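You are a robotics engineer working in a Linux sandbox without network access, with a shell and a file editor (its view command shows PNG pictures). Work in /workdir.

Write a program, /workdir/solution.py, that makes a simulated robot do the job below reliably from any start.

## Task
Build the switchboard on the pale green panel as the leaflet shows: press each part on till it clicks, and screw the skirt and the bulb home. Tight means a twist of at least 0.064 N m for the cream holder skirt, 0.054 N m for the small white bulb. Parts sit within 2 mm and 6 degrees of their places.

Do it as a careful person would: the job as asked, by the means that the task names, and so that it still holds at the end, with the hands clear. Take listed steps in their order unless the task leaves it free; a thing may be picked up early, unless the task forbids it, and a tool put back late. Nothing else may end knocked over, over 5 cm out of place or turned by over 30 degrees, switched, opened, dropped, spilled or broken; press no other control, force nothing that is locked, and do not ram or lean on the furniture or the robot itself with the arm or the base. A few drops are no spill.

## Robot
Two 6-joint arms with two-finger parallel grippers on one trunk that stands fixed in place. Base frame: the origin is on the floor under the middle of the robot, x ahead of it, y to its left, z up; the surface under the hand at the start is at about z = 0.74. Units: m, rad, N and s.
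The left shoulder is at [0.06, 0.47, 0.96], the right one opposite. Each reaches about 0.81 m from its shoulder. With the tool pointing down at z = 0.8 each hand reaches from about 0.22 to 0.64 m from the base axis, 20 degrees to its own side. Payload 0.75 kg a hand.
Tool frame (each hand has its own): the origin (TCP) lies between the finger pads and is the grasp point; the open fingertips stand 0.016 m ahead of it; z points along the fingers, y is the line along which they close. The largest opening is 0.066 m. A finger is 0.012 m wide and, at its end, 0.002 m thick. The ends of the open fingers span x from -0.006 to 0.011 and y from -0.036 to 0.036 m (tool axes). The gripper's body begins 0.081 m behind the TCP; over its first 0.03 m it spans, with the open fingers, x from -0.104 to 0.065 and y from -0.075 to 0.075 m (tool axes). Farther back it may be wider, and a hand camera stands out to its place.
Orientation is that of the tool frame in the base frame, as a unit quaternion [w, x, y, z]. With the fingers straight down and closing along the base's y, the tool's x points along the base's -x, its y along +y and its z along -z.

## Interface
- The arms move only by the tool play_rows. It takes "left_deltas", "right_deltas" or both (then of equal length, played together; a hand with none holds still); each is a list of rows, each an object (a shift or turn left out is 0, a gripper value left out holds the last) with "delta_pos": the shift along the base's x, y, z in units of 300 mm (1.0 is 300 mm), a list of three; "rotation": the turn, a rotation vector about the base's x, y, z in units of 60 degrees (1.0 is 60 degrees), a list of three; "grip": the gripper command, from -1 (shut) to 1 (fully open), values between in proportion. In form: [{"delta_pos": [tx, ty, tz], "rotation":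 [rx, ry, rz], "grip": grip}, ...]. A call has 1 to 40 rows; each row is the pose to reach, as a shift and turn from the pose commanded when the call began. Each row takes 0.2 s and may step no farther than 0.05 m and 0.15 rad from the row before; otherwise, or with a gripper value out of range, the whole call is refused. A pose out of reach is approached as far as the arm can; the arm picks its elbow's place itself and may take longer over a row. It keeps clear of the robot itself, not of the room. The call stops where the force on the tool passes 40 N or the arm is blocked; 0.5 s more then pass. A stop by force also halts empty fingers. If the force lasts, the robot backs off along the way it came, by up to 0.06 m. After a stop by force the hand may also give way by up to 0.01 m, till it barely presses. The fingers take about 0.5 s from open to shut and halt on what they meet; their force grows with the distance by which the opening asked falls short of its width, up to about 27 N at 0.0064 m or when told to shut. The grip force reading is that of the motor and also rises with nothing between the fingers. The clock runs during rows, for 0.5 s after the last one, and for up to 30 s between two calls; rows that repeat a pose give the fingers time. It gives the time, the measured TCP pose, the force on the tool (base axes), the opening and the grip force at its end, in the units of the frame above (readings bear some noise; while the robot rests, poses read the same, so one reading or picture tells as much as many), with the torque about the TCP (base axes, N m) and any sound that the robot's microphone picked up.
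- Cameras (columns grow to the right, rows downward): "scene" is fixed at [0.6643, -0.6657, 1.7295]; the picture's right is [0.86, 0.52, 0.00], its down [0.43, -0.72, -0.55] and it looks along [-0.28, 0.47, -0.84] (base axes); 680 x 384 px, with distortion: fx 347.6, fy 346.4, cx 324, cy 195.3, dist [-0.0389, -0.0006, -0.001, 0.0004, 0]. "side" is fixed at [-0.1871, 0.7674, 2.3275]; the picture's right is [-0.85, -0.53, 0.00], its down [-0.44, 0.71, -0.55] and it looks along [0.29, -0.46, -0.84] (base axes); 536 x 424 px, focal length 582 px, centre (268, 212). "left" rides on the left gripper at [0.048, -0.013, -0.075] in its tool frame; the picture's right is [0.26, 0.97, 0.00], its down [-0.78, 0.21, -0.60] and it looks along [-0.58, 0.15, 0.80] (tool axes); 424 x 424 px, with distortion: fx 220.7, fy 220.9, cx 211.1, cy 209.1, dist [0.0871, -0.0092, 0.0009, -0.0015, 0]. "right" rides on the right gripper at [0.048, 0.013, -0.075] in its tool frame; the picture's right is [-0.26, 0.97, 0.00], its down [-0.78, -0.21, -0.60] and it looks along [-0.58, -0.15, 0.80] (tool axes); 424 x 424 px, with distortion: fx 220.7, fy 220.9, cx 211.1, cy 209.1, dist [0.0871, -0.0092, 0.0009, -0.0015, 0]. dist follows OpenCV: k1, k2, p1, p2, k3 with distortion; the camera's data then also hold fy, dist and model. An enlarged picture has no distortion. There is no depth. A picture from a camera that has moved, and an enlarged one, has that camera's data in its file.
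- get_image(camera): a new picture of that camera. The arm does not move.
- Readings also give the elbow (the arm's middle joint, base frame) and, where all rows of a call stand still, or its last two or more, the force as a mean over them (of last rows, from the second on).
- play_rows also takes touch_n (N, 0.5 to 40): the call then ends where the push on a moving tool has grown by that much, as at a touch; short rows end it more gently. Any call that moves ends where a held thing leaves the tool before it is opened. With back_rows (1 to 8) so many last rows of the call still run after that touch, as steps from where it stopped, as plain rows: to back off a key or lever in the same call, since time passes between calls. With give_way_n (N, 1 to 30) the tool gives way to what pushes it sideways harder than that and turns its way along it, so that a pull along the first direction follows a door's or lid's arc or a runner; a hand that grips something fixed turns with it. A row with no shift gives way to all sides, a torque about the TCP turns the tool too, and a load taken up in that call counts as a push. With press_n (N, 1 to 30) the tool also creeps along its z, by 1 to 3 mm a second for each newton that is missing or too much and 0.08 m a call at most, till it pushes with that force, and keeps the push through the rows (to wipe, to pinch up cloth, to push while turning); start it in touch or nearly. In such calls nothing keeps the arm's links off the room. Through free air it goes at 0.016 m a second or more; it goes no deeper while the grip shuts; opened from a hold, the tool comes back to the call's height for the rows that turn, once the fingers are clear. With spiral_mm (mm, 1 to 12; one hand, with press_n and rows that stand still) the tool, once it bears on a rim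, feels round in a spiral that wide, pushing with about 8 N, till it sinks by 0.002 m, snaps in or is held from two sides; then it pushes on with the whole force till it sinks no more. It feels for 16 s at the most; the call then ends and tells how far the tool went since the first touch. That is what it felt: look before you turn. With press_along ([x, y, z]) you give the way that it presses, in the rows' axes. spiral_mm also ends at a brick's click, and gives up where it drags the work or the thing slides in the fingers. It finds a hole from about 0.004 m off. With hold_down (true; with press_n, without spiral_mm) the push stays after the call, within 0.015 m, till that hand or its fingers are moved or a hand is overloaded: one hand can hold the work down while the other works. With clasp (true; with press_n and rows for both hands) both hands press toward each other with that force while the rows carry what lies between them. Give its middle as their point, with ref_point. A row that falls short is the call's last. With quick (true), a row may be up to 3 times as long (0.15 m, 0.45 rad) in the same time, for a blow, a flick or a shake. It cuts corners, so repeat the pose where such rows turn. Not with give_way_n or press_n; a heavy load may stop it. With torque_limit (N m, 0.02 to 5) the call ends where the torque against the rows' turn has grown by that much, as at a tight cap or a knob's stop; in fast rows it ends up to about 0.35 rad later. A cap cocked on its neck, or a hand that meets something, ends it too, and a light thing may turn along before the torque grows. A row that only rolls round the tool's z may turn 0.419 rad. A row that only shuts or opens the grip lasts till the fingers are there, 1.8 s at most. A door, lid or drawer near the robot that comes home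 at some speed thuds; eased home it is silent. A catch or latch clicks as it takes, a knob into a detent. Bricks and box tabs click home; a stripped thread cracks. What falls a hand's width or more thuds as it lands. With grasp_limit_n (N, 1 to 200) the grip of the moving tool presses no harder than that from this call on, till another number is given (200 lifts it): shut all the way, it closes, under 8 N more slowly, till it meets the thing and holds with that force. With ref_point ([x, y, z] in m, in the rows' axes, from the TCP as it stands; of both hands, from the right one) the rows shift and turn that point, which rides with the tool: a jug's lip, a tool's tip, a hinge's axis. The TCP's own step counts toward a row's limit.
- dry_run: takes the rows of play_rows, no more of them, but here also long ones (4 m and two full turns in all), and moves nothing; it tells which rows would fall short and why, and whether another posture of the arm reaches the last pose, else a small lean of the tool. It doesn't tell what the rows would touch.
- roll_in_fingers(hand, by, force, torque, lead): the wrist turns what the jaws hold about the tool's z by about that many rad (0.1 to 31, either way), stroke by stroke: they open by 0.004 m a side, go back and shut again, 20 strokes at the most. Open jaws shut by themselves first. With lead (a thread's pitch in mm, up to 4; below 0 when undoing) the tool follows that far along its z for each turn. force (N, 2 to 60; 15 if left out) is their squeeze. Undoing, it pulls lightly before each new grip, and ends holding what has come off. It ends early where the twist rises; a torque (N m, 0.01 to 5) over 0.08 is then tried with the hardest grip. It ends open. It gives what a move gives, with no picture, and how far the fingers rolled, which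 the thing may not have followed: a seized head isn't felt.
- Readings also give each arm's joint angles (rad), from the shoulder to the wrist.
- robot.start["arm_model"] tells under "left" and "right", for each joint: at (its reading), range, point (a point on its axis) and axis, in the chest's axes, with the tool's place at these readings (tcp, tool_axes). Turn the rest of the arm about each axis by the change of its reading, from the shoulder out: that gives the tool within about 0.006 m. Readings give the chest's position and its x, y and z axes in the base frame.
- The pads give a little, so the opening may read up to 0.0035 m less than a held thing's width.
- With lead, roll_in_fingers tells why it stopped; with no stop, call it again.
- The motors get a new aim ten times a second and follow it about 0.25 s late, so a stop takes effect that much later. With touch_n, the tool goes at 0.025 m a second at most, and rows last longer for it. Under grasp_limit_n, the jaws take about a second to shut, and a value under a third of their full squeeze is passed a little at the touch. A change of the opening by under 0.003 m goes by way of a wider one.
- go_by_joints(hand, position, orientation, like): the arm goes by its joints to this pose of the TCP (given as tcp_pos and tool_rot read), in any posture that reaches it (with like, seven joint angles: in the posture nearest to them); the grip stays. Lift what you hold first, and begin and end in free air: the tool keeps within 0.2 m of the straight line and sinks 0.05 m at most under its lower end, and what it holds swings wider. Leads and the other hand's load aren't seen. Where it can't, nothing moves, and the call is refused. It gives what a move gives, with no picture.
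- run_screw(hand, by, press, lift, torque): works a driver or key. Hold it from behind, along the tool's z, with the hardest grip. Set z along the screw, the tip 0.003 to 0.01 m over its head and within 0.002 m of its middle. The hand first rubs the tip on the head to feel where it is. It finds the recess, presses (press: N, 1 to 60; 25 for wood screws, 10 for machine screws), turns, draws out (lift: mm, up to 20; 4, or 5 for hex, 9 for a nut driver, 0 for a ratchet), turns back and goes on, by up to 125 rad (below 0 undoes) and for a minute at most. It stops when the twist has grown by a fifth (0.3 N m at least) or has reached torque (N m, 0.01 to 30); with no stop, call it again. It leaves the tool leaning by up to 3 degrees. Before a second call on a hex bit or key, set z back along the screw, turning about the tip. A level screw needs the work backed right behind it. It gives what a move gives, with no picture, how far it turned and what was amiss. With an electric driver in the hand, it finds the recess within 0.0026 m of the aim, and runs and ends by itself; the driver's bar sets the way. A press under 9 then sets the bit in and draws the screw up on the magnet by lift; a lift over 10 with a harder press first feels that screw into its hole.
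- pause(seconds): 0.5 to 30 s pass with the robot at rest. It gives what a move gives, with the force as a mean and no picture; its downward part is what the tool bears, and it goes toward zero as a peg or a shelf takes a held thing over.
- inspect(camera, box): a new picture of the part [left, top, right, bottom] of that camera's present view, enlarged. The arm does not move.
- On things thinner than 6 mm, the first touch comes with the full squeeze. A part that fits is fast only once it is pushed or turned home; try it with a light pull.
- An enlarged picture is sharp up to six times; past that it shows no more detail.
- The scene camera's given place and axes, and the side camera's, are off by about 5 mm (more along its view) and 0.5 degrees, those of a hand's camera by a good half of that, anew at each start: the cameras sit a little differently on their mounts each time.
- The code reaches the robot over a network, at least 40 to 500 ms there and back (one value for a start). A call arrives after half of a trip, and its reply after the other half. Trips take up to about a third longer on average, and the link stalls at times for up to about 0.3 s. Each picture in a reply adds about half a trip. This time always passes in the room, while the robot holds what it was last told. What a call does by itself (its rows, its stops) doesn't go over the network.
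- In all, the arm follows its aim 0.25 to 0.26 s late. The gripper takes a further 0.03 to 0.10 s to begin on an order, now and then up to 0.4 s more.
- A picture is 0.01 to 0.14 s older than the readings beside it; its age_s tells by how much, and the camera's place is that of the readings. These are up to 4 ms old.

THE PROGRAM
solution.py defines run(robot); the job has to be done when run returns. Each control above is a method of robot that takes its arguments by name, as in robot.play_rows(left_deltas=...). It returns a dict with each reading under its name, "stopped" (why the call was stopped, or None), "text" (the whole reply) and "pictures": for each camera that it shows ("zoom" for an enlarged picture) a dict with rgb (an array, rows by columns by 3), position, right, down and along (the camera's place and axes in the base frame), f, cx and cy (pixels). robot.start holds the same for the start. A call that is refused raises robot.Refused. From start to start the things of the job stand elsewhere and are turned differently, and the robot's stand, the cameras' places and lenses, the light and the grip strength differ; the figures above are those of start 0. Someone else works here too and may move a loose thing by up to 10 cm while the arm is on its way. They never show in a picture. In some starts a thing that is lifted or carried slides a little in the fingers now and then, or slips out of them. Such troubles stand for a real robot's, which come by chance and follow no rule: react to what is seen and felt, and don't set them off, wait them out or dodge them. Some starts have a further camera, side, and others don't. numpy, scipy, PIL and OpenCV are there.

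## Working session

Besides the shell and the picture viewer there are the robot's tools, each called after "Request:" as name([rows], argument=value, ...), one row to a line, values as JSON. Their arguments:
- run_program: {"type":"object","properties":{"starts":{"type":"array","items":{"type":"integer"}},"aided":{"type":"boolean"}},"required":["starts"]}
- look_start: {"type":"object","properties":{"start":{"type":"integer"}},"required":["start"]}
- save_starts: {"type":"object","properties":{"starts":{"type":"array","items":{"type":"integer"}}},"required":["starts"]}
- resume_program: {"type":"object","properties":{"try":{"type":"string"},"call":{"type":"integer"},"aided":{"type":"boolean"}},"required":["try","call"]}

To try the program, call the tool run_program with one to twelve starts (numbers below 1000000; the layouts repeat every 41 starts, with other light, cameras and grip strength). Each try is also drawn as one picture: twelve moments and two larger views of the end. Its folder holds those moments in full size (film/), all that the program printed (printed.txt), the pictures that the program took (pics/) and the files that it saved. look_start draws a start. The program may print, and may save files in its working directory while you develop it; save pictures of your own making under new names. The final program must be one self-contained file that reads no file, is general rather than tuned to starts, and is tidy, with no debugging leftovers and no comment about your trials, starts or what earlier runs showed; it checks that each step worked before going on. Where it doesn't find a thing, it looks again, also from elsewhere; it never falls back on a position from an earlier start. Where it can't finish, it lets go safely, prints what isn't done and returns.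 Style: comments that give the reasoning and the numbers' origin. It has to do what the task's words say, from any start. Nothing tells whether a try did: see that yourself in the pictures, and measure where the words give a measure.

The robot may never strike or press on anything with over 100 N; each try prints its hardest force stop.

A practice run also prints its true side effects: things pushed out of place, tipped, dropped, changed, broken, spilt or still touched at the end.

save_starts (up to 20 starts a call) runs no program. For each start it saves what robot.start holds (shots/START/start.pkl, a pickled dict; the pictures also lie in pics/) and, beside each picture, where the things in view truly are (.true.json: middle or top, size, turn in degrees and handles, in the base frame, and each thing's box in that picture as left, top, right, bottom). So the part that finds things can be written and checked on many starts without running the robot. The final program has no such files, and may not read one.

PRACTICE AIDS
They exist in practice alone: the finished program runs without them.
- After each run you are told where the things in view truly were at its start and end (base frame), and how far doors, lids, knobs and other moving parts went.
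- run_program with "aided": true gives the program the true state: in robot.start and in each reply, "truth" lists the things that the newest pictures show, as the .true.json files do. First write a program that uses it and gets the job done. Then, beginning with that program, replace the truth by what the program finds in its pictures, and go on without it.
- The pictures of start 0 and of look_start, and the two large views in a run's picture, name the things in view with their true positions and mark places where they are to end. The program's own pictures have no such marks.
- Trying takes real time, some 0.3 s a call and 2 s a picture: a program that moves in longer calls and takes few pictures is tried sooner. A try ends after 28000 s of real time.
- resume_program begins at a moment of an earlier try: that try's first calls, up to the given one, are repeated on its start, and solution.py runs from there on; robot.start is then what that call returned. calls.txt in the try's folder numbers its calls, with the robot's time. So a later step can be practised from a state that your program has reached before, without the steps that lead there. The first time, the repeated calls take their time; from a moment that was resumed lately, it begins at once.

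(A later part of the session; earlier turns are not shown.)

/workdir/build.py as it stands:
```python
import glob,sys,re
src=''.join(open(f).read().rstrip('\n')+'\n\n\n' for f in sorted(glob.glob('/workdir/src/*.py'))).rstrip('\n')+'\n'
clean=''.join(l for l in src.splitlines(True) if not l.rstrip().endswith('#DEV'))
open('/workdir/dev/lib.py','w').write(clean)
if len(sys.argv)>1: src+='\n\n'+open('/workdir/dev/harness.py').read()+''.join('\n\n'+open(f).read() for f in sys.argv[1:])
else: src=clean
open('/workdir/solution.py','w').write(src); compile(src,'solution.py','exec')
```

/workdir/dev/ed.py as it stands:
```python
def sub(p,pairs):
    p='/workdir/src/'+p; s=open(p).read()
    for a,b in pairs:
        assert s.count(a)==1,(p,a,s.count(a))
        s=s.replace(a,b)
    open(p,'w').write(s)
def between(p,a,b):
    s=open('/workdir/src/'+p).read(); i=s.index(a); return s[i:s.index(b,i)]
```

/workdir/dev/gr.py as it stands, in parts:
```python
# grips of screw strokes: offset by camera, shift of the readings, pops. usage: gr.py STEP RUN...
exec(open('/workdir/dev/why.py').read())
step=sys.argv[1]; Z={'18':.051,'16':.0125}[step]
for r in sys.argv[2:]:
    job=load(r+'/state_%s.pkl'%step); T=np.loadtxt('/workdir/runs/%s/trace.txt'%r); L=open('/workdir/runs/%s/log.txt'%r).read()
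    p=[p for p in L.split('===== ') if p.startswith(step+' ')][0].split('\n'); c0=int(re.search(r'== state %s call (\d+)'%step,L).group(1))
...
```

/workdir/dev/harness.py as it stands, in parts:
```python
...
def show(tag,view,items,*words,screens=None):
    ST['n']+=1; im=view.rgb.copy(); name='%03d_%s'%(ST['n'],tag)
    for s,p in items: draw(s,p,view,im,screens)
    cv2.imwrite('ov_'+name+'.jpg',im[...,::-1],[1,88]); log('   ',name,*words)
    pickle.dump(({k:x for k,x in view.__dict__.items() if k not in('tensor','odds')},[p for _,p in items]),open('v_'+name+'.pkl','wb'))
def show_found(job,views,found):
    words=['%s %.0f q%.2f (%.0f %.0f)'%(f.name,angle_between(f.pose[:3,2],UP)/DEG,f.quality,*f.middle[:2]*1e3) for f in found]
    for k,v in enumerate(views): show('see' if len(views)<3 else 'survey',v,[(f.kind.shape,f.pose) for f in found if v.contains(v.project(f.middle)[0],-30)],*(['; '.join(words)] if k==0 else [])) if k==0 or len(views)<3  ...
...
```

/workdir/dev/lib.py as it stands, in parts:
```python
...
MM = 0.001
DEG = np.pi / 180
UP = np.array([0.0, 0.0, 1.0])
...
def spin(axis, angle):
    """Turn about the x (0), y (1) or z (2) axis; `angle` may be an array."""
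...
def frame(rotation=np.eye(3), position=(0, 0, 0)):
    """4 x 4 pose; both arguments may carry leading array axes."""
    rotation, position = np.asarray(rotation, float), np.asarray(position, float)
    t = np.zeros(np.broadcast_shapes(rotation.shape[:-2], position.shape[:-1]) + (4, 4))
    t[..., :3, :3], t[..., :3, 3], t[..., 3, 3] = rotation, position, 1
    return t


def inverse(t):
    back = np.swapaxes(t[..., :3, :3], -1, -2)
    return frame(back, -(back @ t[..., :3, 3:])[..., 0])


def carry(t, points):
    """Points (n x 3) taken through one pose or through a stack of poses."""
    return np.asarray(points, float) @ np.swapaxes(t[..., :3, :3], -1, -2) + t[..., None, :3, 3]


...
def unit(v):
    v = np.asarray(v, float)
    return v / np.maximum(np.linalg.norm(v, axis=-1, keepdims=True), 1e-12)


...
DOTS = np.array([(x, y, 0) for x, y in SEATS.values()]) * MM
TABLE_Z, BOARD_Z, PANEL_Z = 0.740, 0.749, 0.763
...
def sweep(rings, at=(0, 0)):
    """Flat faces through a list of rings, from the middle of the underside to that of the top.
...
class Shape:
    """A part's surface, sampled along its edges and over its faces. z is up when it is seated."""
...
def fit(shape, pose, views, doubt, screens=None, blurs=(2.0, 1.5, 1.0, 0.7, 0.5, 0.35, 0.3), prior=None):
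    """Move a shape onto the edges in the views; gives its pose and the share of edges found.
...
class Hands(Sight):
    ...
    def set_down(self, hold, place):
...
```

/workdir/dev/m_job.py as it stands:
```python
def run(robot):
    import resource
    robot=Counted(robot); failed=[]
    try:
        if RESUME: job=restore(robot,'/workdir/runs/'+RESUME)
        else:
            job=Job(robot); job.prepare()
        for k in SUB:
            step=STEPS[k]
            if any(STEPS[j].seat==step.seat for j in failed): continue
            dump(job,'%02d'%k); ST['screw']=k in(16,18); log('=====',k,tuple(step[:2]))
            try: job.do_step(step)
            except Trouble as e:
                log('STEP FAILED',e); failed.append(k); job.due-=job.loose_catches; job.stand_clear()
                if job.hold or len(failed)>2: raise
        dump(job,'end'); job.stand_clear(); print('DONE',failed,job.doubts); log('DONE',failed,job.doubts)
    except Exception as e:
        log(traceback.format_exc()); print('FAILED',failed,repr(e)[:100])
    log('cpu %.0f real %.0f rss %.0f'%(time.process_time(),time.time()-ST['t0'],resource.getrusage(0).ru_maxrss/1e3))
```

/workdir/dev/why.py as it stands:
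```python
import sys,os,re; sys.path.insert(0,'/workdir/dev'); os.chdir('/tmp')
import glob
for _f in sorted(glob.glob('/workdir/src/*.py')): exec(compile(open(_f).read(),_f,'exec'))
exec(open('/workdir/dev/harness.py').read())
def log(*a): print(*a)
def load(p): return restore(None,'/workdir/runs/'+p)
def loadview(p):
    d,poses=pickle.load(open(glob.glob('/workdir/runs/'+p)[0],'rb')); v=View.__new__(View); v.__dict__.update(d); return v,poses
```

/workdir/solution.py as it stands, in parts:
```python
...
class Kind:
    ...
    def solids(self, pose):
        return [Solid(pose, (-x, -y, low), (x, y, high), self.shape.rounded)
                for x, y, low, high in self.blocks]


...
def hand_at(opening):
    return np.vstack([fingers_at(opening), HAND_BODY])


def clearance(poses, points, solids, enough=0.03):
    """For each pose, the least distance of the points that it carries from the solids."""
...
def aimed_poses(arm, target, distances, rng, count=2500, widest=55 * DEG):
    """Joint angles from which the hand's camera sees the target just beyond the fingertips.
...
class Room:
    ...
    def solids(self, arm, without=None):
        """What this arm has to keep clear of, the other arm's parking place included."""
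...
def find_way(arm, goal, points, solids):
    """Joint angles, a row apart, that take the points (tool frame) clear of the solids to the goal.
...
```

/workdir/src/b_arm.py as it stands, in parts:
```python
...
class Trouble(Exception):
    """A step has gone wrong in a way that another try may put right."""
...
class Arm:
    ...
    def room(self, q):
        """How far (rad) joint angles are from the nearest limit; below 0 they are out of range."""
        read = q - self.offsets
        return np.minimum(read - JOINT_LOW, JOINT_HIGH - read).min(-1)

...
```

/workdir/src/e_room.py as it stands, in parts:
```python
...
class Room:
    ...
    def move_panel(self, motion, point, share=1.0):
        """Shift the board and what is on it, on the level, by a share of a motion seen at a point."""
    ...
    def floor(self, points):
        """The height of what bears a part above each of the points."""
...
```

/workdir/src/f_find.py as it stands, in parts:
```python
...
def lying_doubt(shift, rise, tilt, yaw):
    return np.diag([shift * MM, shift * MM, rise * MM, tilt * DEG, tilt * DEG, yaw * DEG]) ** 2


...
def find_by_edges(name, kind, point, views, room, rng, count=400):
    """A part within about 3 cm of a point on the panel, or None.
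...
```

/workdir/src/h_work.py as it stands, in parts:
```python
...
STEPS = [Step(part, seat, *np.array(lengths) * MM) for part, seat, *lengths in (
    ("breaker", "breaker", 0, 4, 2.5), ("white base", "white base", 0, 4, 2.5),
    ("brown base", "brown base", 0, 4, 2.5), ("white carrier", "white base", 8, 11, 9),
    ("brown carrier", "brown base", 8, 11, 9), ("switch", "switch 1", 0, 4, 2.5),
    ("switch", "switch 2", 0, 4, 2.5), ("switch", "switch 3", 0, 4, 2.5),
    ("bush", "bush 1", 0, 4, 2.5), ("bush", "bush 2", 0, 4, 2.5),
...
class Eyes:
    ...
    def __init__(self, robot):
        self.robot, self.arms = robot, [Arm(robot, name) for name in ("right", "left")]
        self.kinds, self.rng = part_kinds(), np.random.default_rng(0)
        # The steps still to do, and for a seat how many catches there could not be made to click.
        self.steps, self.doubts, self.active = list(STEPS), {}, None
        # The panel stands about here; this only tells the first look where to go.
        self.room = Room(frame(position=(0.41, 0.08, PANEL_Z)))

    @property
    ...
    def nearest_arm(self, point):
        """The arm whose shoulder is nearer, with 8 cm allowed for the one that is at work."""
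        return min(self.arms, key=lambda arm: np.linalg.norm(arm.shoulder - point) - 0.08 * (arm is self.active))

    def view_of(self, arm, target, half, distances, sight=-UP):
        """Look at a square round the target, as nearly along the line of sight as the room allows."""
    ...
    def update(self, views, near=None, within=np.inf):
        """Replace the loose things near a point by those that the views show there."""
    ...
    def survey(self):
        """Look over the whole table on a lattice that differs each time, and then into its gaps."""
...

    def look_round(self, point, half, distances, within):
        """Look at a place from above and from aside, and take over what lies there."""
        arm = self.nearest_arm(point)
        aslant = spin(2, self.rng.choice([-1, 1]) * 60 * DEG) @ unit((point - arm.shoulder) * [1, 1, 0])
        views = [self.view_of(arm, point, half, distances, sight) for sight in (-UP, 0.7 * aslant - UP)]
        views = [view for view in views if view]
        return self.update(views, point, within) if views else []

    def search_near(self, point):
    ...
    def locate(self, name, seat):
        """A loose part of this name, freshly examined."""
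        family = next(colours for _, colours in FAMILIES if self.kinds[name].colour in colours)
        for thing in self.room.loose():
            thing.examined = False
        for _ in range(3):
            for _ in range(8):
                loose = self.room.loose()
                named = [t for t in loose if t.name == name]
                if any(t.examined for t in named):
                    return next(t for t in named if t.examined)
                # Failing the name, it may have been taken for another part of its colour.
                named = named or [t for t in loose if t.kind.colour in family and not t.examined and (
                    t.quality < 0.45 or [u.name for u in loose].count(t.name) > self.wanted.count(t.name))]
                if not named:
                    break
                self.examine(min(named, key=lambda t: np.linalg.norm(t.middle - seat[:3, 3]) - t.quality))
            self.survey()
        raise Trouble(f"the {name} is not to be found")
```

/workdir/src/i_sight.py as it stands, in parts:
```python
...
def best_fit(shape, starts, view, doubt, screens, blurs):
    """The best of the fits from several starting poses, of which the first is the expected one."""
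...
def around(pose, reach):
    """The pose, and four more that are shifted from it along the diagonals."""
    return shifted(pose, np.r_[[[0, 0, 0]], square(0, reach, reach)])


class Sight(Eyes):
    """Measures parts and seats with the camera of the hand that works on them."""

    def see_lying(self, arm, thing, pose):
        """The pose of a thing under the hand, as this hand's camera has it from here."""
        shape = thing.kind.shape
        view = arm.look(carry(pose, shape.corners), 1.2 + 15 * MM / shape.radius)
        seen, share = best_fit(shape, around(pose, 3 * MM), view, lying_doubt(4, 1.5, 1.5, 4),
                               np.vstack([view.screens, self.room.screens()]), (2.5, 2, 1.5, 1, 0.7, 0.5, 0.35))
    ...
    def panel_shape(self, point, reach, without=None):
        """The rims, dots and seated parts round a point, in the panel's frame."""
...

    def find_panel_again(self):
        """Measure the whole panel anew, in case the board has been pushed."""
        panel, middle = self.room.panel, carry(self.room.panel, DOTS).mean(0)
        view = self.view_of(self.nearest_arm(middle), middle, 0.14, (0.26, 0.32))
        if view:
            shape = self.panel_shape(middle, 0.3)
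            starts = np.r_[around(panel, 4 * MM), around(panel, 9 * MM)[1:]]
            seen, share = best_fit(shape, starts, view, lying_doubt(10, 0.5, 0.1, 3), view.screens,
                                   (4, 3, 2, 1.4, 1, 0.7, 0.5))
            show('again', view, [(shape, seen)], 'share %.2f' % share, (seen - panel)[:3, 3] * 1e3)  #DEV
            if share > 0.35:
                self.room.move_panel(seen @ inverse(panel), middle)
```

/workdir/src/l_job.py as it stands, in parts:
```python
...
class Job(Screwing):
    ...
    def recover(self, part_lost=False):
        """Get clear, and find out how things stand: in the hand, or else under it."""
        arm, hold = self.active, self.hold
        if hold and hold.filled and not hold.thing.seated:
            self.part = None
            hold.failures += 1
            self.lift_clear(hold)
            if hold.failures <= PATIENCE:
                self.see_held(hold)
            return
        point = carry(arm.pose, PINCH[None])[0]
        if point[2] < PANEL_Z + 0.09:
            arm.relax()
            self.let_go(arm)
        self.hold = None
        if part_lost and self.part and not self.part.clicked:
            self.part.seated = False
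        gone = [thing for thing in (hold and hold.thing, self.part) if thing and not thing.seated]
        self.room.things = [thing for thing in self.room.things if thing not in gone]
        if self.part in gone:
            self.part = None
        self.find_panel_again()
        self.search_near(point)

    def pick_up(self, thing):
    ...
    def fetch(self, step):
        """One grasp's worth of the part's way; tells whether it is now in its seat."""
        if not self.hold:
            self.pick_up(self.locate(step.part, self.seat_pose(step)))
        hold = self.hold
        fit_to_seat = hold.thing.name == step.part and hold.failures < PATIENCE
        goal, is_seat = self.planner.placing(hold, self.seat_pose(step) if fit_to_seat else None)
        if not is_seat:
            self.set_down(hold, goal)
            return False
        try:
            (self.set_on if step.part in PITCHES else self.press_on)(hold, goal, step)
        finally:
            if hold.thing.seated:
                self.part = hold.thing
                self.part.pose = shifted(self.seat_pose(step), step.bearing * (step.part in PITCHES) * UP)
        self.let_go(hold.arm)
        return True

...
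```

```bash
cd /workdir; cat > /tmp/e1.py <<'EOF'
exec(open('/workdir/dev/ed.py').read())
sub('h_work.py',[('''        self.steps, self.doubts, self.active = list(STEPS), {}, None
''','''        self.steps, self.doubts, self.active = list(STEPS), {}, None
        # Where the hand was when this step's part got away over the panel.
        self.lost_at = None
'''),
('''    def look_round(self, point, half, distances, within):
        """Look at a place from above and from aside, and take over what lies there."""
        arm = self.nearest_arm(point)
        aslant = spin(2, self.rng.choice([-1, 1]) * 60 * DEG) @ unit((point - arm.shoulder) * [1, 1, 0])
        views = [self.view_of(arm, point, half, distances, sight) for sight in (-UP, 0.7 * aslant - UP)]
        views = [view for view in views if view]
        return self.update(views, point, within) if views else []
''','''    def views_round(self, point, half, distances):
        """Look at a place from above and from aside."""
        arm = self.nearest_arm(point)
        aslant = spin(2, self.rng.choice([-1, 1]) * 60 * DEG) @ unit((point - arm.shoulder) * [1, 1, 0])
        views = [self.view_of(arm, point, half, distances, sight) for sight in (-UP, 0.7 * aslant - UP)]
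        return [view for view in views if view]

    def look_round(self, point, half, distances, within):
        """Take over what lies round a place."""
        views = self.views_round(point, half, distances)
        return self.update(views, point, within) if views else []
'''),
('''            self.survey()
        raise Trouble(f"the {name} is not to be found")''','''            if self.lost_at is not None:
                views = self.views_round(self.lost_at, 60 * MM, (0.14, 0.2))
                thing = views and find_by_edges(name, self.kinds[name], self.lost_at, views, self.room, self.rng)
                if thing:
                    show_found(self, views, [thing])  #DEV
                    self.room.things.append(thing)
                    return thing
            self.survey()
        raise Trouble(f"the {name} is not to be found")''')])
sub('l_job.py',[('''        if self.part in gone:
            self.part = None
''','''        if self.part in gone:
            self.part = None
        if gone and self.room.floor(point[None])[0] > PANEL_Z - 5 * MM:
            self.lost_at = np.r_[point[:2], PANEL_Z + 15 * MM]
'''),
('''            self.set_down(hold, goal)
            return False
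''','''            self.set_down(hold, goal)
            if hold.failures:
                self.find_panel_again()
            return False
'''),
('''        self.part = None
        self.due +=''','''        self.part = self.lost_at = None
        self.due +=''')])
s=open('/workdir/src/i_sight.py').read()
i=s.index('    def find_panel_again')
s=s[:i]+'''    def find_panel_again(self):
        """Measure the whole panel anew, in case the board has been pushed."""
        panel, middle = self.room.panel, carry(self.room.panel, DOTS).mean(0)
        arm, shape = self.nearest_arm(middle), self.panel_shape(middle, 0.3)
        for far in (False, True):
            view = self.view_of(arm, middle, *((0.24, (0.32, 0.38)) if far else (0.14, (0.26, 0.32))))
            if not view:
                continue
            starts = rough_panels(panel, view) if far else np.r_[around(panel, 4 * MM), around(panel, 9 * MM)[1:]]
            seen, share = best_fit(shape, starts, view, lying_doubt(10, 0.5, 0.1, 3), view.screens,
                                   (4, 3, 2, 1.4, 1, 0.7, 0.5))
            show('again', view, [(shape, seen)], 'share %.2f' % share, (seen - panel)[:3, 3] * 1e3)  #DEV
            if share > 0.35:
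                return self.room.move_panel(seen @ inverse(panel), middle)
'''
s=s.replace('''class Sight(Eyes):''','''def rough_panels(panel, view):
    """The five poses within 10 cm of the panel's last that fit its bare outline best."""
    outline = Shape(sweep(["green", (0, 0, -14), (91.3, 129.1, -14), (91.3, 129.1, 0), (0, 0, 0)], (29.6, -103.7)))
    fits = [fit(outline, panel @ frame(spin(2, yaw * DEG), (x * MM, y * MM, 0)), [view],
                lying_doubt(30, 0.5, 0.1, 8), blurs=(12, 8, 5, 3))
            for x in range(-100, 101, 25) for y in range(-100, 101, 25) for yaw in (-7, 7)]
    return [pose for pose, _ in sorted(fits, key=lambda entry: -entry[1])[:5]]


class Sight(Eyes):''')
open('/workdir/src/i_sight.py','w').write(s)
EOF
python3 /tmp/e1.py; grep -n "again\|survey\|TROUBLE" runs/027_start16/log.txt | head -40; ls runs/027_start16/ | grep -i "again\|state" | head -40
```

```text
3:    001_survey breaker 0 q0.54 (582 84); cover 0 q0.56 (532 -416); holder 0 q0.61 (516 -234); bulb 1 q0.86 (518 -345); outlet base 10 q0.58 (415 -470); skirt 0 q0.49 (398 -360); regulator 0 q0.61 (600 -287); white base 9 q0.63 (685 331); white carrier 0 q0.65 (339 287); switch 0 q0.63 (294 205); brown carrier 0 q0.62 (574 353); switch 13 q0.64 (355 415); switch 0 q0.60 (461 359); brown base 0 q0.58 (477 459); knob 29 q0.62 (309 -383); lens 0 q0.74 (386 361); lamp body 0 q0.55 (528 337); bush 0 q0.66 (497 185); bush 0 q0.59 (564 304)
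280:  TROUBLE Trouble the seat is not to be made out fetch>press_on>line_up>see_both>see_panel
284:  TROUBLE Trouble the seat is not to be made out fetch>press_on>line_up>see_both>see_panel
288:  TROUBLE Trouble the seat is not to be made out fetch>press_on>line_up>see_both>see_panel
302:  TROUBLE Trouble the seat is not to be made out fetch>press_on>line_up>see_both>see_panel
306:  TROUBLE Trouble the seat is not to be made out fetch>press_on>line_up>see_both>see_panel
310:  TROUBLE Trouble the seat is not to be made out fetch>press_on>line_up>see_both>see_panel
340:  TROUBLE Trouble the seat is not to be made out fetch>press_on>line_up>see_both>see_panel
345:  TROUBLE Trouble the seat is not to be made out fetch>press_on>line_up>see_both>see_panel
349:  TROUBLE Trouble the seat is not to be made out fetch>press_on>line_up>see_both>see_panel
363:  TROUBLE Trouble the seat is not to be made out fetch>press_on>line_up>see_both>see_panel
368:  TROUBLE Trouble the seat is not to be made out fetch>press_on>line_up>see_both>see_panel
372:  TROUBLE Trouble the seat is not to be made out fetch>press_on>line_up>see_both>see_panel
391:  TROUBLE Trouble the seat is not to be made out fetch>press_on>line_up>see_both>see_panel
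395:  TROUBLE Trouble the seat is not to be made out fetch>press_on>line_up>see_both>see_panel
399:  TROUBLE Trouble the seat is not to be made out fetch>press_on>line_up>see_both>see_panel
413:  TROUBLE Trouble the seat is not to be made out fetch>press_on>line_up>see_both>see_panel
417:  TROUBLE Trouble the seat is not to be made out fetch>press_on>line_up>see_both>see_panel
421:  TROUBLE Trouble the seat is not to be made out fetch>press_on>line_up>see_both>see_panel
state_00.pkl
state_01.pkl
state_02.pkl
state_03.pkl
state_04.pkl
state_05.pkl
state_06.pkl
state_07.pkl
state_08.pkl
state_09.pkl
state_10.pkl
state_11.pkl
state_14.pkl
```

```bash
cd /workdir; sed -n 265,440p runs/027_start16/log.txt | cut -c1-220; ls runs/027_start16/ | tail -60 | tr '\n' ' '
```

```text
     relaxed [1.16 0.38 1.31] [-0.04  0.13  0.14] [ 4.7 -6.7  2.8] 12.7 []
    105_panel share 0.77 [ 0.04 -0.02 -0.14] [0.06 0.08 0.15]
    106_seated share 0.67 [0.1  0.28 0.09] [ 0.22 -0.11  0.02]
== state 10 call 414 t 724 real 879
===== 10 ('regulator', 'regulator')
    107_see regulator 0 q0.78 (599 -286)
    108_see
  plan right total 1.1  pinch [ 0.    0.   13.25] lean 0 in part 0 w 46 open 57
    109_lying share 0.84 [ 0.84 -0.52 -0.04]
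  at [0.27 0.35 0.06] [-5.5 -1.7  3.9]
  shut 45.0
    110_held share 0.80 w 45.0 [0.41 1.18 0.2 ] [ 0.15 -0.3   0.12]
    wide 0.62 -> 0.62
    111_held share 0.62 w 45.0 [-0.11 -0.11  0.67] [-0.04  0.06  0.15]
    112_panel share 0.20 [0.1  0.35 0.01] [-0.29 -0.08  0.46]
  TROUBLE Trouble the seat is not to be made out fetch>press_on>line_up>see_both>see_panel
    113_held share 0.66 w 45.0 [-0.06  0.02 -0.06] [-0.02  0.05  0.03]
    114_held share 0.61 w 45.0 [ 0.01 -0.03  0.09] [-0.02 -0.04 -0.05]
    115_panel share 0.23 [-1.81  0.14  0.42] [ 0.26 -0.05  0.41]
  TROUBLE Trouble the seat is not to be made out fetch>press_on>line_up>see_both>see_panel
    116_held share 0.62 w 45.0 [-0.05  0.   -0.03] [-0.01  0.04 -0.  ]
    117_held share 0.57 w 45.0 [ 0.01  0.01 -0.21] [ 0.01  0.57 -0.08]
    118_panel share 0.15 [-4.06  1.16 -0.53] [-0.2   0.29 -0.8 ]
  TROUBLE Trouble the seat is not to be made out fetch>press_on>line_up>see_both>see_panel
    119_held share 0.62 w 45.0 [ 0.07  0.09 -0.05] [ 0.2  -0.6  -0.08]
  place: direct inf via 6.7 (6.7) drop 0 [ 0.41 -0.25  0.75] up 1.0
    120_held share 0.66 w 45.0 [ 0.    0.03 -0.36] [-0.31  0.11  0.  ]
  down [ 0.78 -0.4   0.35] [4.5 2.4 7.9]
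    121_see regulator 0 q0.79 (408 -247); skirt 0 q0.45 (388 -300)
    122_see
  plan right total 0.7  pinch [ 0.    0.   13.25] lean 0 in part 0 w 46 open 57
    123_lying share 0.76 [ 0.04 -0.24  0.03]
  at [ 0.21 -0.26  0.7 ] [3.3 0.  5.6]
  shut 45.1
    124_held share 0.68 w 45.1 [1.31 0.96 0.27] [-0.02 -0.04 -0.06]
    125_held share 0.63 w 45.1 [ 0.05 -0.11  0.7 ] [ 0.18 -0.12  0.17]
    126_panel share 0.22 [-3.22  0.38  0.33] [0.34 0.07 0.23]
  TROUBLE Trouble the seat is not to be made out fetch>press_on>line_up>see_both>see_panel
    127_held share 0.64 w 45.1 [-0.03  0.02 -0.06] [ 0.02 -0.05  0.01]
    128_held share 0.61 w 45.1 [ 0.04 -0.02  0.09] [-0.01 -0.07  0.03]
    129_panel share 0.23 [-2.38  0.26  0.84] [ 0.36 -0.04  0.31]
  TROUBLE Trouble the seat is not to be made out fetch>press_on>line_up>see_both>see_panel
    130_held share 0.61 w 45.1 [-0.05  0.   -0.08] [-0.03  0.08 -0.04]
    131_held share 0.61 w 45.1 [0.04 0.01 0.04] [-0.    0.02 -0.01]
    132_panel share 0.25 [-1.91  0.46  1.19] [0.18 0.02 0.23]
  TROUBLE Trouble the seat is not to be made out fetch>press_on>line_up>see_both>see_panel
STEP FAILED the seat is not to be made out
  place: direct inf via 6.7 (6.7) drop 0 [ 0.42 -0.22  0.75] up 1.0
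  down [ 0.85  0.47 -0.41] [-5.2 -4.8  5.1]
== state 11 call 475 t 834 real 1000
===== 11 ('lamp body', 'lamp body')
    133_see 
    134_see
    135_see lamp body 0 q0.53 (514 398)
    136_see
    137_see lamp body 0 q0.83 (514 399)
    138_see
  plan left total 7.9  pinch [ 0.   0.  10.5] lean 0 in part 0 w 18 open 29
    139_lying share 0.78 [-0.43 -0.71  0.22]
  at [0.36 0.21 1.07] [-1.7  0.5  5. ]
  shut 16.4
    140_held share 0.70 w 16.4 [ 0.86  0.74 -0.04] [ 0.76 -0.1   0.01]
  place: direct inf via 7.5 (7.5) drop 0 [ 0.27 -0.05  0.74] up 1.0
  !! call 497 fetch>set_down>bring>travel ['heard: pop']
    141_held share 0.74 w 16.4 [-0.02  0.03 -0.  ] [ 0.03 -0.16  0.01]
  down [0.15 0.09 0.23] [-7.4 21.1  8.1]
    142_see lamp body 0 q0.61 (265 -49)
    143_see
  plan right total 1.5  pinch [ 0.   0.  14.5] lean 15 in part 15 w 18 open 29
    144_lying share 0.78 [ 0.99 -0.84 -0.2 ]
  at [-0.53 -0.75 -0.91] [-3.5 -4.1 -1.7]
  shut 16.5
    145_held share 0.73 w 16.5 [0.61 1.16 0.31] [-0.14  1.5   0.05]
    146_held share 0.62 w 16.5 [ 0.37  0.1  -0.69] [ 0.18 -1.57 -0.05]
    147_panel share 0.11 [1.54 4.56 1.7 ] [ 0.25  0.15 -0.25]
  TROUBLE Trouble the seat is not to be made out fetch>press_on>line_up>see_both>see_panel
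    148_held share 0.70 w 16.5 [ 0.11  0.17 -0.38] [ 0.15  0.   -0.04]
    wide 0.55 -> 0.56
    149_held share 0.55 w 16.5 [ 0.08 -0.03 -0.15] [ 0.15 -0.71 -0.05]
    150_panel share 0.09 [1.44 4.53 0.68] [ 0.1   0.09 -0.4 ]
  TROUBLE Trouble the seat is not to be made out fetch>press_on>line_up>see_both>see_panel
    151_held share 0.70 w 16.5 [ 0.08  0.09 -0.19] [-0.01  0.51  0.02]
    152_held share 0.58 w 16.5 [ 0.04  0.05 -0.02] [-0.08 -0.4   0.02]
    153_panel share 0.08 [ 2.18  4.48 -0.14] [ 0.04  0.02 -0.37]
  TROUBLE Trouble the seat is not to be made out fetch>press_on>line_up>see_both>see_panel
    154_held share 0.71 w 16.3 [-0.01 -0.01 -0.07] [ 0.08  0.31 -0.01]
  place: direct inf via 7.6 (7.5) drop 0 [ 0.27 -0.1   0.74] up 1.0
    155_held share 0.75 w 16.3 [ 0.01 -0.12  0.26] [-0.2   0.68  0.04]
  down [-0.03  0.95  0.14] [-6.4 -9.8  6.6]
    156_see lamp body 0 q0.80 (266 -103)
    157_see
  plan right total 1.5  pinch [ 0.   0.  14.5] lean 15 in part 15 w 18 open 29
    158_lying share 0.77 [ 0.54  0.39 -0.19]
  at [-0.72 -0.16 -0.34] [-4.  -5.6  4.6]
  shut 16.8
    159_held share 0.73 w 16.8 [1.11 0.57 0.31] [-0.08  1.29  0.01]
    160_held share 0.62 w 16.8 [ 0.39  0.04 -0.49] [-0.06 -1.3  -0.01]
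    161_panel share 0.12 [2.38 4.92 2.02] [ 0.3   0.08 -0.17]
  TROUBLE Trouble the seat is not to be made out fetch>press_on>line_up>see_both>see_panel
    162_held share 0.71 w 16.8 [ 0.11  0.13 -0.36] [ 0.31  0.11 -0.07]
    wide 0.56 -> 0.56
    163_held share 0.56 w 16.8 [ 0.11 -0.03 -0.16] [ 0.11 -0.61 -0.03]
    164_panel share 0.08 [-1.73  4.03  0.69] [ 0.14  0.01 -0.07]
  TROUBLE Trouble the seat is not to be made out fetch>press_on>line_up>see_both>see_panel
    165_held share 0.69 w 16.8 [ 0.03  0.1  -0.14] [ 0.04  0.31 -0.  ]
    166_held share 0.60 w 16.8 [ 0.12 -0.05 -0.16] [-0.11 -0.52  0.03]
    167_panel share 0.09 [-1.37  4.    0.43] [ 0.14  0.05 -0.25]
  TROUBLE Trouble the seat is not to be made out fetch>press_on>line_up>see_both>see_panel
STEP FAILED the seat is not to be made out
  place: direct inf via 7.6 (7.5) drop 0 [ 0.28 -0.11  0.74] up 1.0
  down [0.16 0.33 0.32] [-5.3 -7.2  7.9]
== state 14 call 566 t 1021 real 1181
===== 14 ('holder', 'holder')
    168_see holder 0 q0.37 (492 -175); bulb 0 q0.49 (508 -283)
    169_see
    170_see regulator 0 q0.67 (418 -222); holder 0 q0.63 (492 -175); bulb 0 q0.72 (508 -283); cover 0 q0.51 (523 -355)
    171_see
    172_see holder 0 q0.84 (491 -174)
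    173_see
  plan right total 0.1  pinch [ 0.   0.  22.5] lean 0 in part 0 w 31 open 42
    174_lying share 0.80 [-0.25 -0.27 -0.31]
  at [0.51 0.52 0.54] [2.9 2.9 5. ]
  shut 30.2
    175_held share 0.78 w 30.2 [ 1.15  0.49 -0.18] [-0.01  0.36  0.09]
    176_held share 0.74 w 30.2 [ 0.18  0.05 -0.28] [ 0.07 -0.25 -0.  ]
    177_panel share 0.16 [-4.15 -4.1  -0.72] [ 0.02 -0.23 -3.42]
  TROUBLE Trouble the seat is not to be made out fetch>press_on>line_up>see_both>see_panel
    178_held share 0.78 w 30.2 [-0.05 -0.01  0.  ] [-0.05 -0.05  0.11]
    179_held share 0.75 w 30.2 [ 0.04 -0.    0.04] [0.04 0.   0.12]
    180_panel share 0.16 [-1.34 -1.56 -0.91] [ 0.07 -0.14 -1.93]
  TROUBLE Trouble the seat is not to be made out fetch>press_on>line_up>see_both>see_panel
    181_held share 0.78 w 30.2 [-0.04  0.    0.01] [ 0.   -0.01  0.03]
    182_held share 0.75 w 30.2 [ 0.04 -0.    0.03] [0.07 0.02 0.02]
    183_panel share 0.13 [-0.78 -3.98 -0.47] [ 0.03 -0.09 -2.02]
  TROUBLE Trouble the seat is not to be made out fetch>press_on>line_up>see_both>see_panel
    184_held share 0.78 w 30.2 [-0.04 -0.   -0.04] [-0.07 -0.03 -0.01]
  place: direct inf via 6.1 (6.1) drop 0 [ 0.28 -0.05  0.74] up 1.0
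    185_held share 0.80 w 30.2 [-0.07 -0.01 -0.04] [-0.03  0.31  0.02]
  down [ 0.42  0.11 -0.18] [ -4.7 -12.    6.2]
    186_see holder 0 q0.86 (277 -52)
    187_see
  plan right total 0.1  pinch [ 0.   0.  22.5] lean 0 in part 0 w 31 open 42
    188_lying share 0.86 [-0.18  0.6  -0.06]
  at [ 0.02 -0.34 -0.41] [-3.5 -7.3 -2.5]
  shut 30.2
    189_held share 0.80 w 30.2 [0.17 1.06 0.07] [ 0.2  -0.07  0.06]
    190_held share 0.72 w 30.2 [-0.    0.    0.07] [0.   0.1  0.02]
    191_panel share 0.15 [-4.15 -3.85 -0.5 ] [ 0.02 -0.21 -3.3 ]
  TROUBLE Trouble the seat is not to be made out fetch>press_on>line_up>see_both>see_panel
    192_held share 0.78 w 30.2 [-0.08  0.01  0.01] [-0.05 -0.04  0.08]
    193_held share 0.73 w 30.2 [ 0.08 -0.02  0.  ] [0.04 0.01 0.08]
    194_panel share 0.16 [-1.72 -1.64 -0.37] [-0.03  0.02 -2.01]
  TROUBLE Trouble the seat is not to be made out fetch>press_on>line_up>see_both>see_panel
    195_held share 0.78 w 30.2 [-0.09  0.03 -0.01] [-0.04 -0.01  0.08]
    196_held share 0.74 w 30.2 [ 0.09 -0.03 -0.02] [0.01 0.01 0.06]
    197_panel share 0.16 [-3.61 -3.72 -0.42] [ 0.01 -0.17 -3.14]
  TROUBLE Trouble the seat is not to be made out fetch>press_on>line_up>see_both>see_panel
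STEP FAILED the seat is not to be made out
  place: direct inf via 6.1 (6.1) drop 0 [ 0.27 -0.05  0.74] up 1.0
  down [-0.34  0.13 -0.17] [ -7.4 -13.2   6.9]
Traceback (most recent call last):
  File "solution.py", line 2647, in run
    try: job.do_step(step)
         ~~~~~~~~~~~^^^^^^
  File "solution.py", line 2509, in do_step
    self.persist(lambda: (self.part or self.fetch(step)) and self.secure(step))
    ~~~~~~~~~~~~^^^^^^^^^^^^^^^^^^^^^^^^^^^^^^^^^^^^^^^^^^^^^^^^^^^^^^^^^^^^^^^
  File "solution.py", line 2390, in persist
    raise Trouble(trouble or "it does not come to an end")
<run_path>.Trouble: the seat is not to be made out

cpu 126 real 1318 rss 410
v_138_see.pkl v_139_lying.pkl v_140_held.pkl v_141_held.pkl v_142_see.pkl v_143_see.pkl v_144_lying.pkl v_145_held.pkl v_146_held.pkl v_147_panel.pkl v_148_held.pkl v_149_held.pkl v_150_panel.pkl v_151_held.pkl v_152_held.pkl v_153_panel.pkl v_154_held.pkl v_155_held.pkl v_156_see.pkl v_157_see.pkl v_158_lying.pkl v_159_held.pkl v_160_held.pkl v_161_panel.pkl v_162_held.pkl v_163_held.pkl v_164_panel.pkl v_165_held.pkl v_166_held.pkl v_167_panel.pkl v_168_see.pkl v_169_see.pkl v_170_see.pkl v_171_see.pkl v_172_see.pkl v_173_see.pkl v_174_lying.pkl v_175_held.pkl v_176_held.pkl v_177_panel.pkl v_178_held.pkl v_179_held.pkl v_180_panel.pkl v_181_held.pkl v_182_held.pkl v_183_panel.pkl v_184_held.pkl v_185_held.pkl v_186_see.pkl v_187_see.pkl v_188_lying.pkl v_189_held.pkl v_190_held.pkl v_191_panel.pkl v_192_held.pkl v_193_held.pkl v_194_panel.pkl v_195_held.pkl v_196_held.pkl v_197_panel.pkl 
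```

```bash
cd /workdir; ls runs/02[5-7]*/v_*again* | head -20; cat > /tmp/t1.py <<'EOF'
exec(open('/workdir/dev/why.py').read())
import time
for p in sorted(glob.glob('/workdir/runs/027*/v_*again*.pkl'))[:8]:
    run=p.split('/')[3]; n=p.split('/')[4]
    L=open('/workdir/runs/%s/log.txt'%run).read(); i=L.index(n[2:-4]); st=re.findall(r'== state (\w+)',L[:i])
    if not st: continue
    job=load('%s/state_%s.pkl'%(run,st[-1])); v,poses=loadview('%s/%s'%(run,n))
    true=job.room.panel; middle=carry(true,DOTS).mean(0); shape=job.panel_shape(middle,0.3)
    for off in ((0.05,0.03,4),(-0.02,-0.07,-9)):
        t=time.time()
        panel=true@frame(spin(2,off[2]*DEG),(off[0],off[1],0))
        seen,share=best_fit(shape,rough_panels(panel,v),v,lying_doubt(10,.5,.1,3),v.screens,(4,3,2,1.4,1,.7,.5))
        print(run,n,st[-1],'%.2f'%share,(seen-true)[:3,3]*1e3,'%.1fs'%(time.time()-t))
EOF
python3 /tmp/t1.py
```

```text
runs/025_start24/v_030_again.pkl
runs/025_start24/v_253_again.pkl
runs/025_start28/v_015_again.pkl
runs/025_start31/v_297_again.pkl
runs/026_start29/v_072_again.pkl
runs/026_start31/v_036_again.pkl
runs/026_start8/v_054_again.pkl
runs/026_start8/v_061_again.pkl
runs/026_start8/v_069_again.pkl
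runs/026_start8/v_075_again.pkl
runs/026_start8/v_076_again.pkl
runs/026_start8/v_082_again.pkl
runs/026_start8/v_088_again.pkl
runs/026_start8/v_094_again.pkl
runs/027_start12/v_055_again.pkl
runs/027_start17/v_092_again.pkl
runs/027_start19/v_074_again.pkl
runs/027_start2/v_005_again.pkl
runs/027_start3/v_201_again.pkl
runs/027_start8/v_061_again.pkl
027_start12 v_055_again.pkl 05 0.58 [ 0.43  0.11 -0.32] 2.5s
027_start12 v_055_again.pkl 05 0.58 [ 0.43  0.11 -0.32] 2.5s
027_start17 v_092_again.pkl 08 0.53 [-0.27  0.07  0.05] 2.9s
027_start17 v_092_again.pkl 08 0.53 [-0.27  0.07  0.06] 2.9s
027_start19 v_074_again.pkl 05 0.54 [ 0.79 -0.03 -0.97] 2.4s
027_start19 v_074_again.pkl 05 0.54 [ 0.79 -0.03 -0.97] 2.5s
027_start3 v_201_again.pkl 16 0.53 [-0.18  0.5  -0.06] 4.9s
027_start3 v_201_again.pkl 16 0.53 [-0.18  0.5  -0.06] 4.8s
027_start8 v_061_again.pkl 03 0.54 [ 0.36 -0.11  0.15] 1.9s
027_start8 v_061_again.pkl 03 0.54 [ 0.36 -0.11  0.16] 2.0s
027_start8 v_068_again.pkl 03 0.51 [-0.19  0.92  0.12] 1.9s
027_start8 v_068_again.pkl 03 0.51 [-0.19  0.92  0.12] 2.0s
027_start8 v_073_again.pkl 03 0.51 [-0.13  0.99 -0.33] 2.0s
027_start8 v_073_again.pkl 03 0.51 [-0.13  0.99 -0.33] 2.0s
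```

```bash
cd /workdir; cat > /tmp/t2.py <<'EOF'
exec(open('/workdir/dev/why.py').read())
import time
for run,st in (('027_start16','10'),('027_start2','17'),('027_start17','00')):
    job=load('%s/state_%s.pkl'%(run,st)); rng=np.random.default_rng(1)
    for arm in job.arms:
        ts=[];n=0;rows=[]
        for k in range(12):
            target=carry(job.room.panel,np.array([[rng.uniform(-.1,.2),arm.side*rng.uniform(0,.3)-.1,0]]))[0]
            q,tools,s=aimed_poses(arm,target,(0.14,0.2),rng,500)
            ok=clearance(tools,hand_at(.066),job.room.solids(arm))>.025
            if not ok.any(): continue
            t=time.time()
            try: w=find_way(arm,q[ok][0],hand_at(.066),job.room.solids(arm)); rows.append(len(w))
            except Trouble as e: n+=1; continue
            ts.append(time.time()-t); arm.read=q[ok][0]-arm.offsets
        print(run,arm.name,'t mean %.2f max %.2f'%(np.mean(ts),max(ts)),'fail',n,rows)
EOF
python3 /tmp/t2.py; cat dev/cfg.py; python3 build.py dev/cfg.py dev/m_job.py; wc -l solution.py
```

```text
027_start16 right t mean 0.01 max 0.02 fail 0 [20, 12, 15, 20, 14, 24, 34, 29, 16, 16, 24, 26]
027_start16 left t mean 0.01 max 0.02 fail 0 [19, 16, 11, 8, 4, 27, 26, 10, 16, 18, 42, 40]
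027_start2 right t mean 0.01 max 0.03 fail 0 [19, 12, 17, 21, 14, 14, 47, 11, 22, 16, 20, 8]
027_start2 left t mean 0.01 max 0.02 fail 0 [19, 27, 6, 16, 22, 20, 9, 32, 14, 9, 42]
027_start17 right t mean 0.01 max 0.01 fail 0 [9, 22, 10, 26, 34, 24, 34, 28, 16, 16, 8, 45]
027_start17 left t mean 0.01 max 0.02 fail 0 [17, 12, 24, 15, 12, 27, 18, 12, 8, 18, 42, 40]
RESUME=None; SUB=range(19); CAP=3000
2744 solution.py
```

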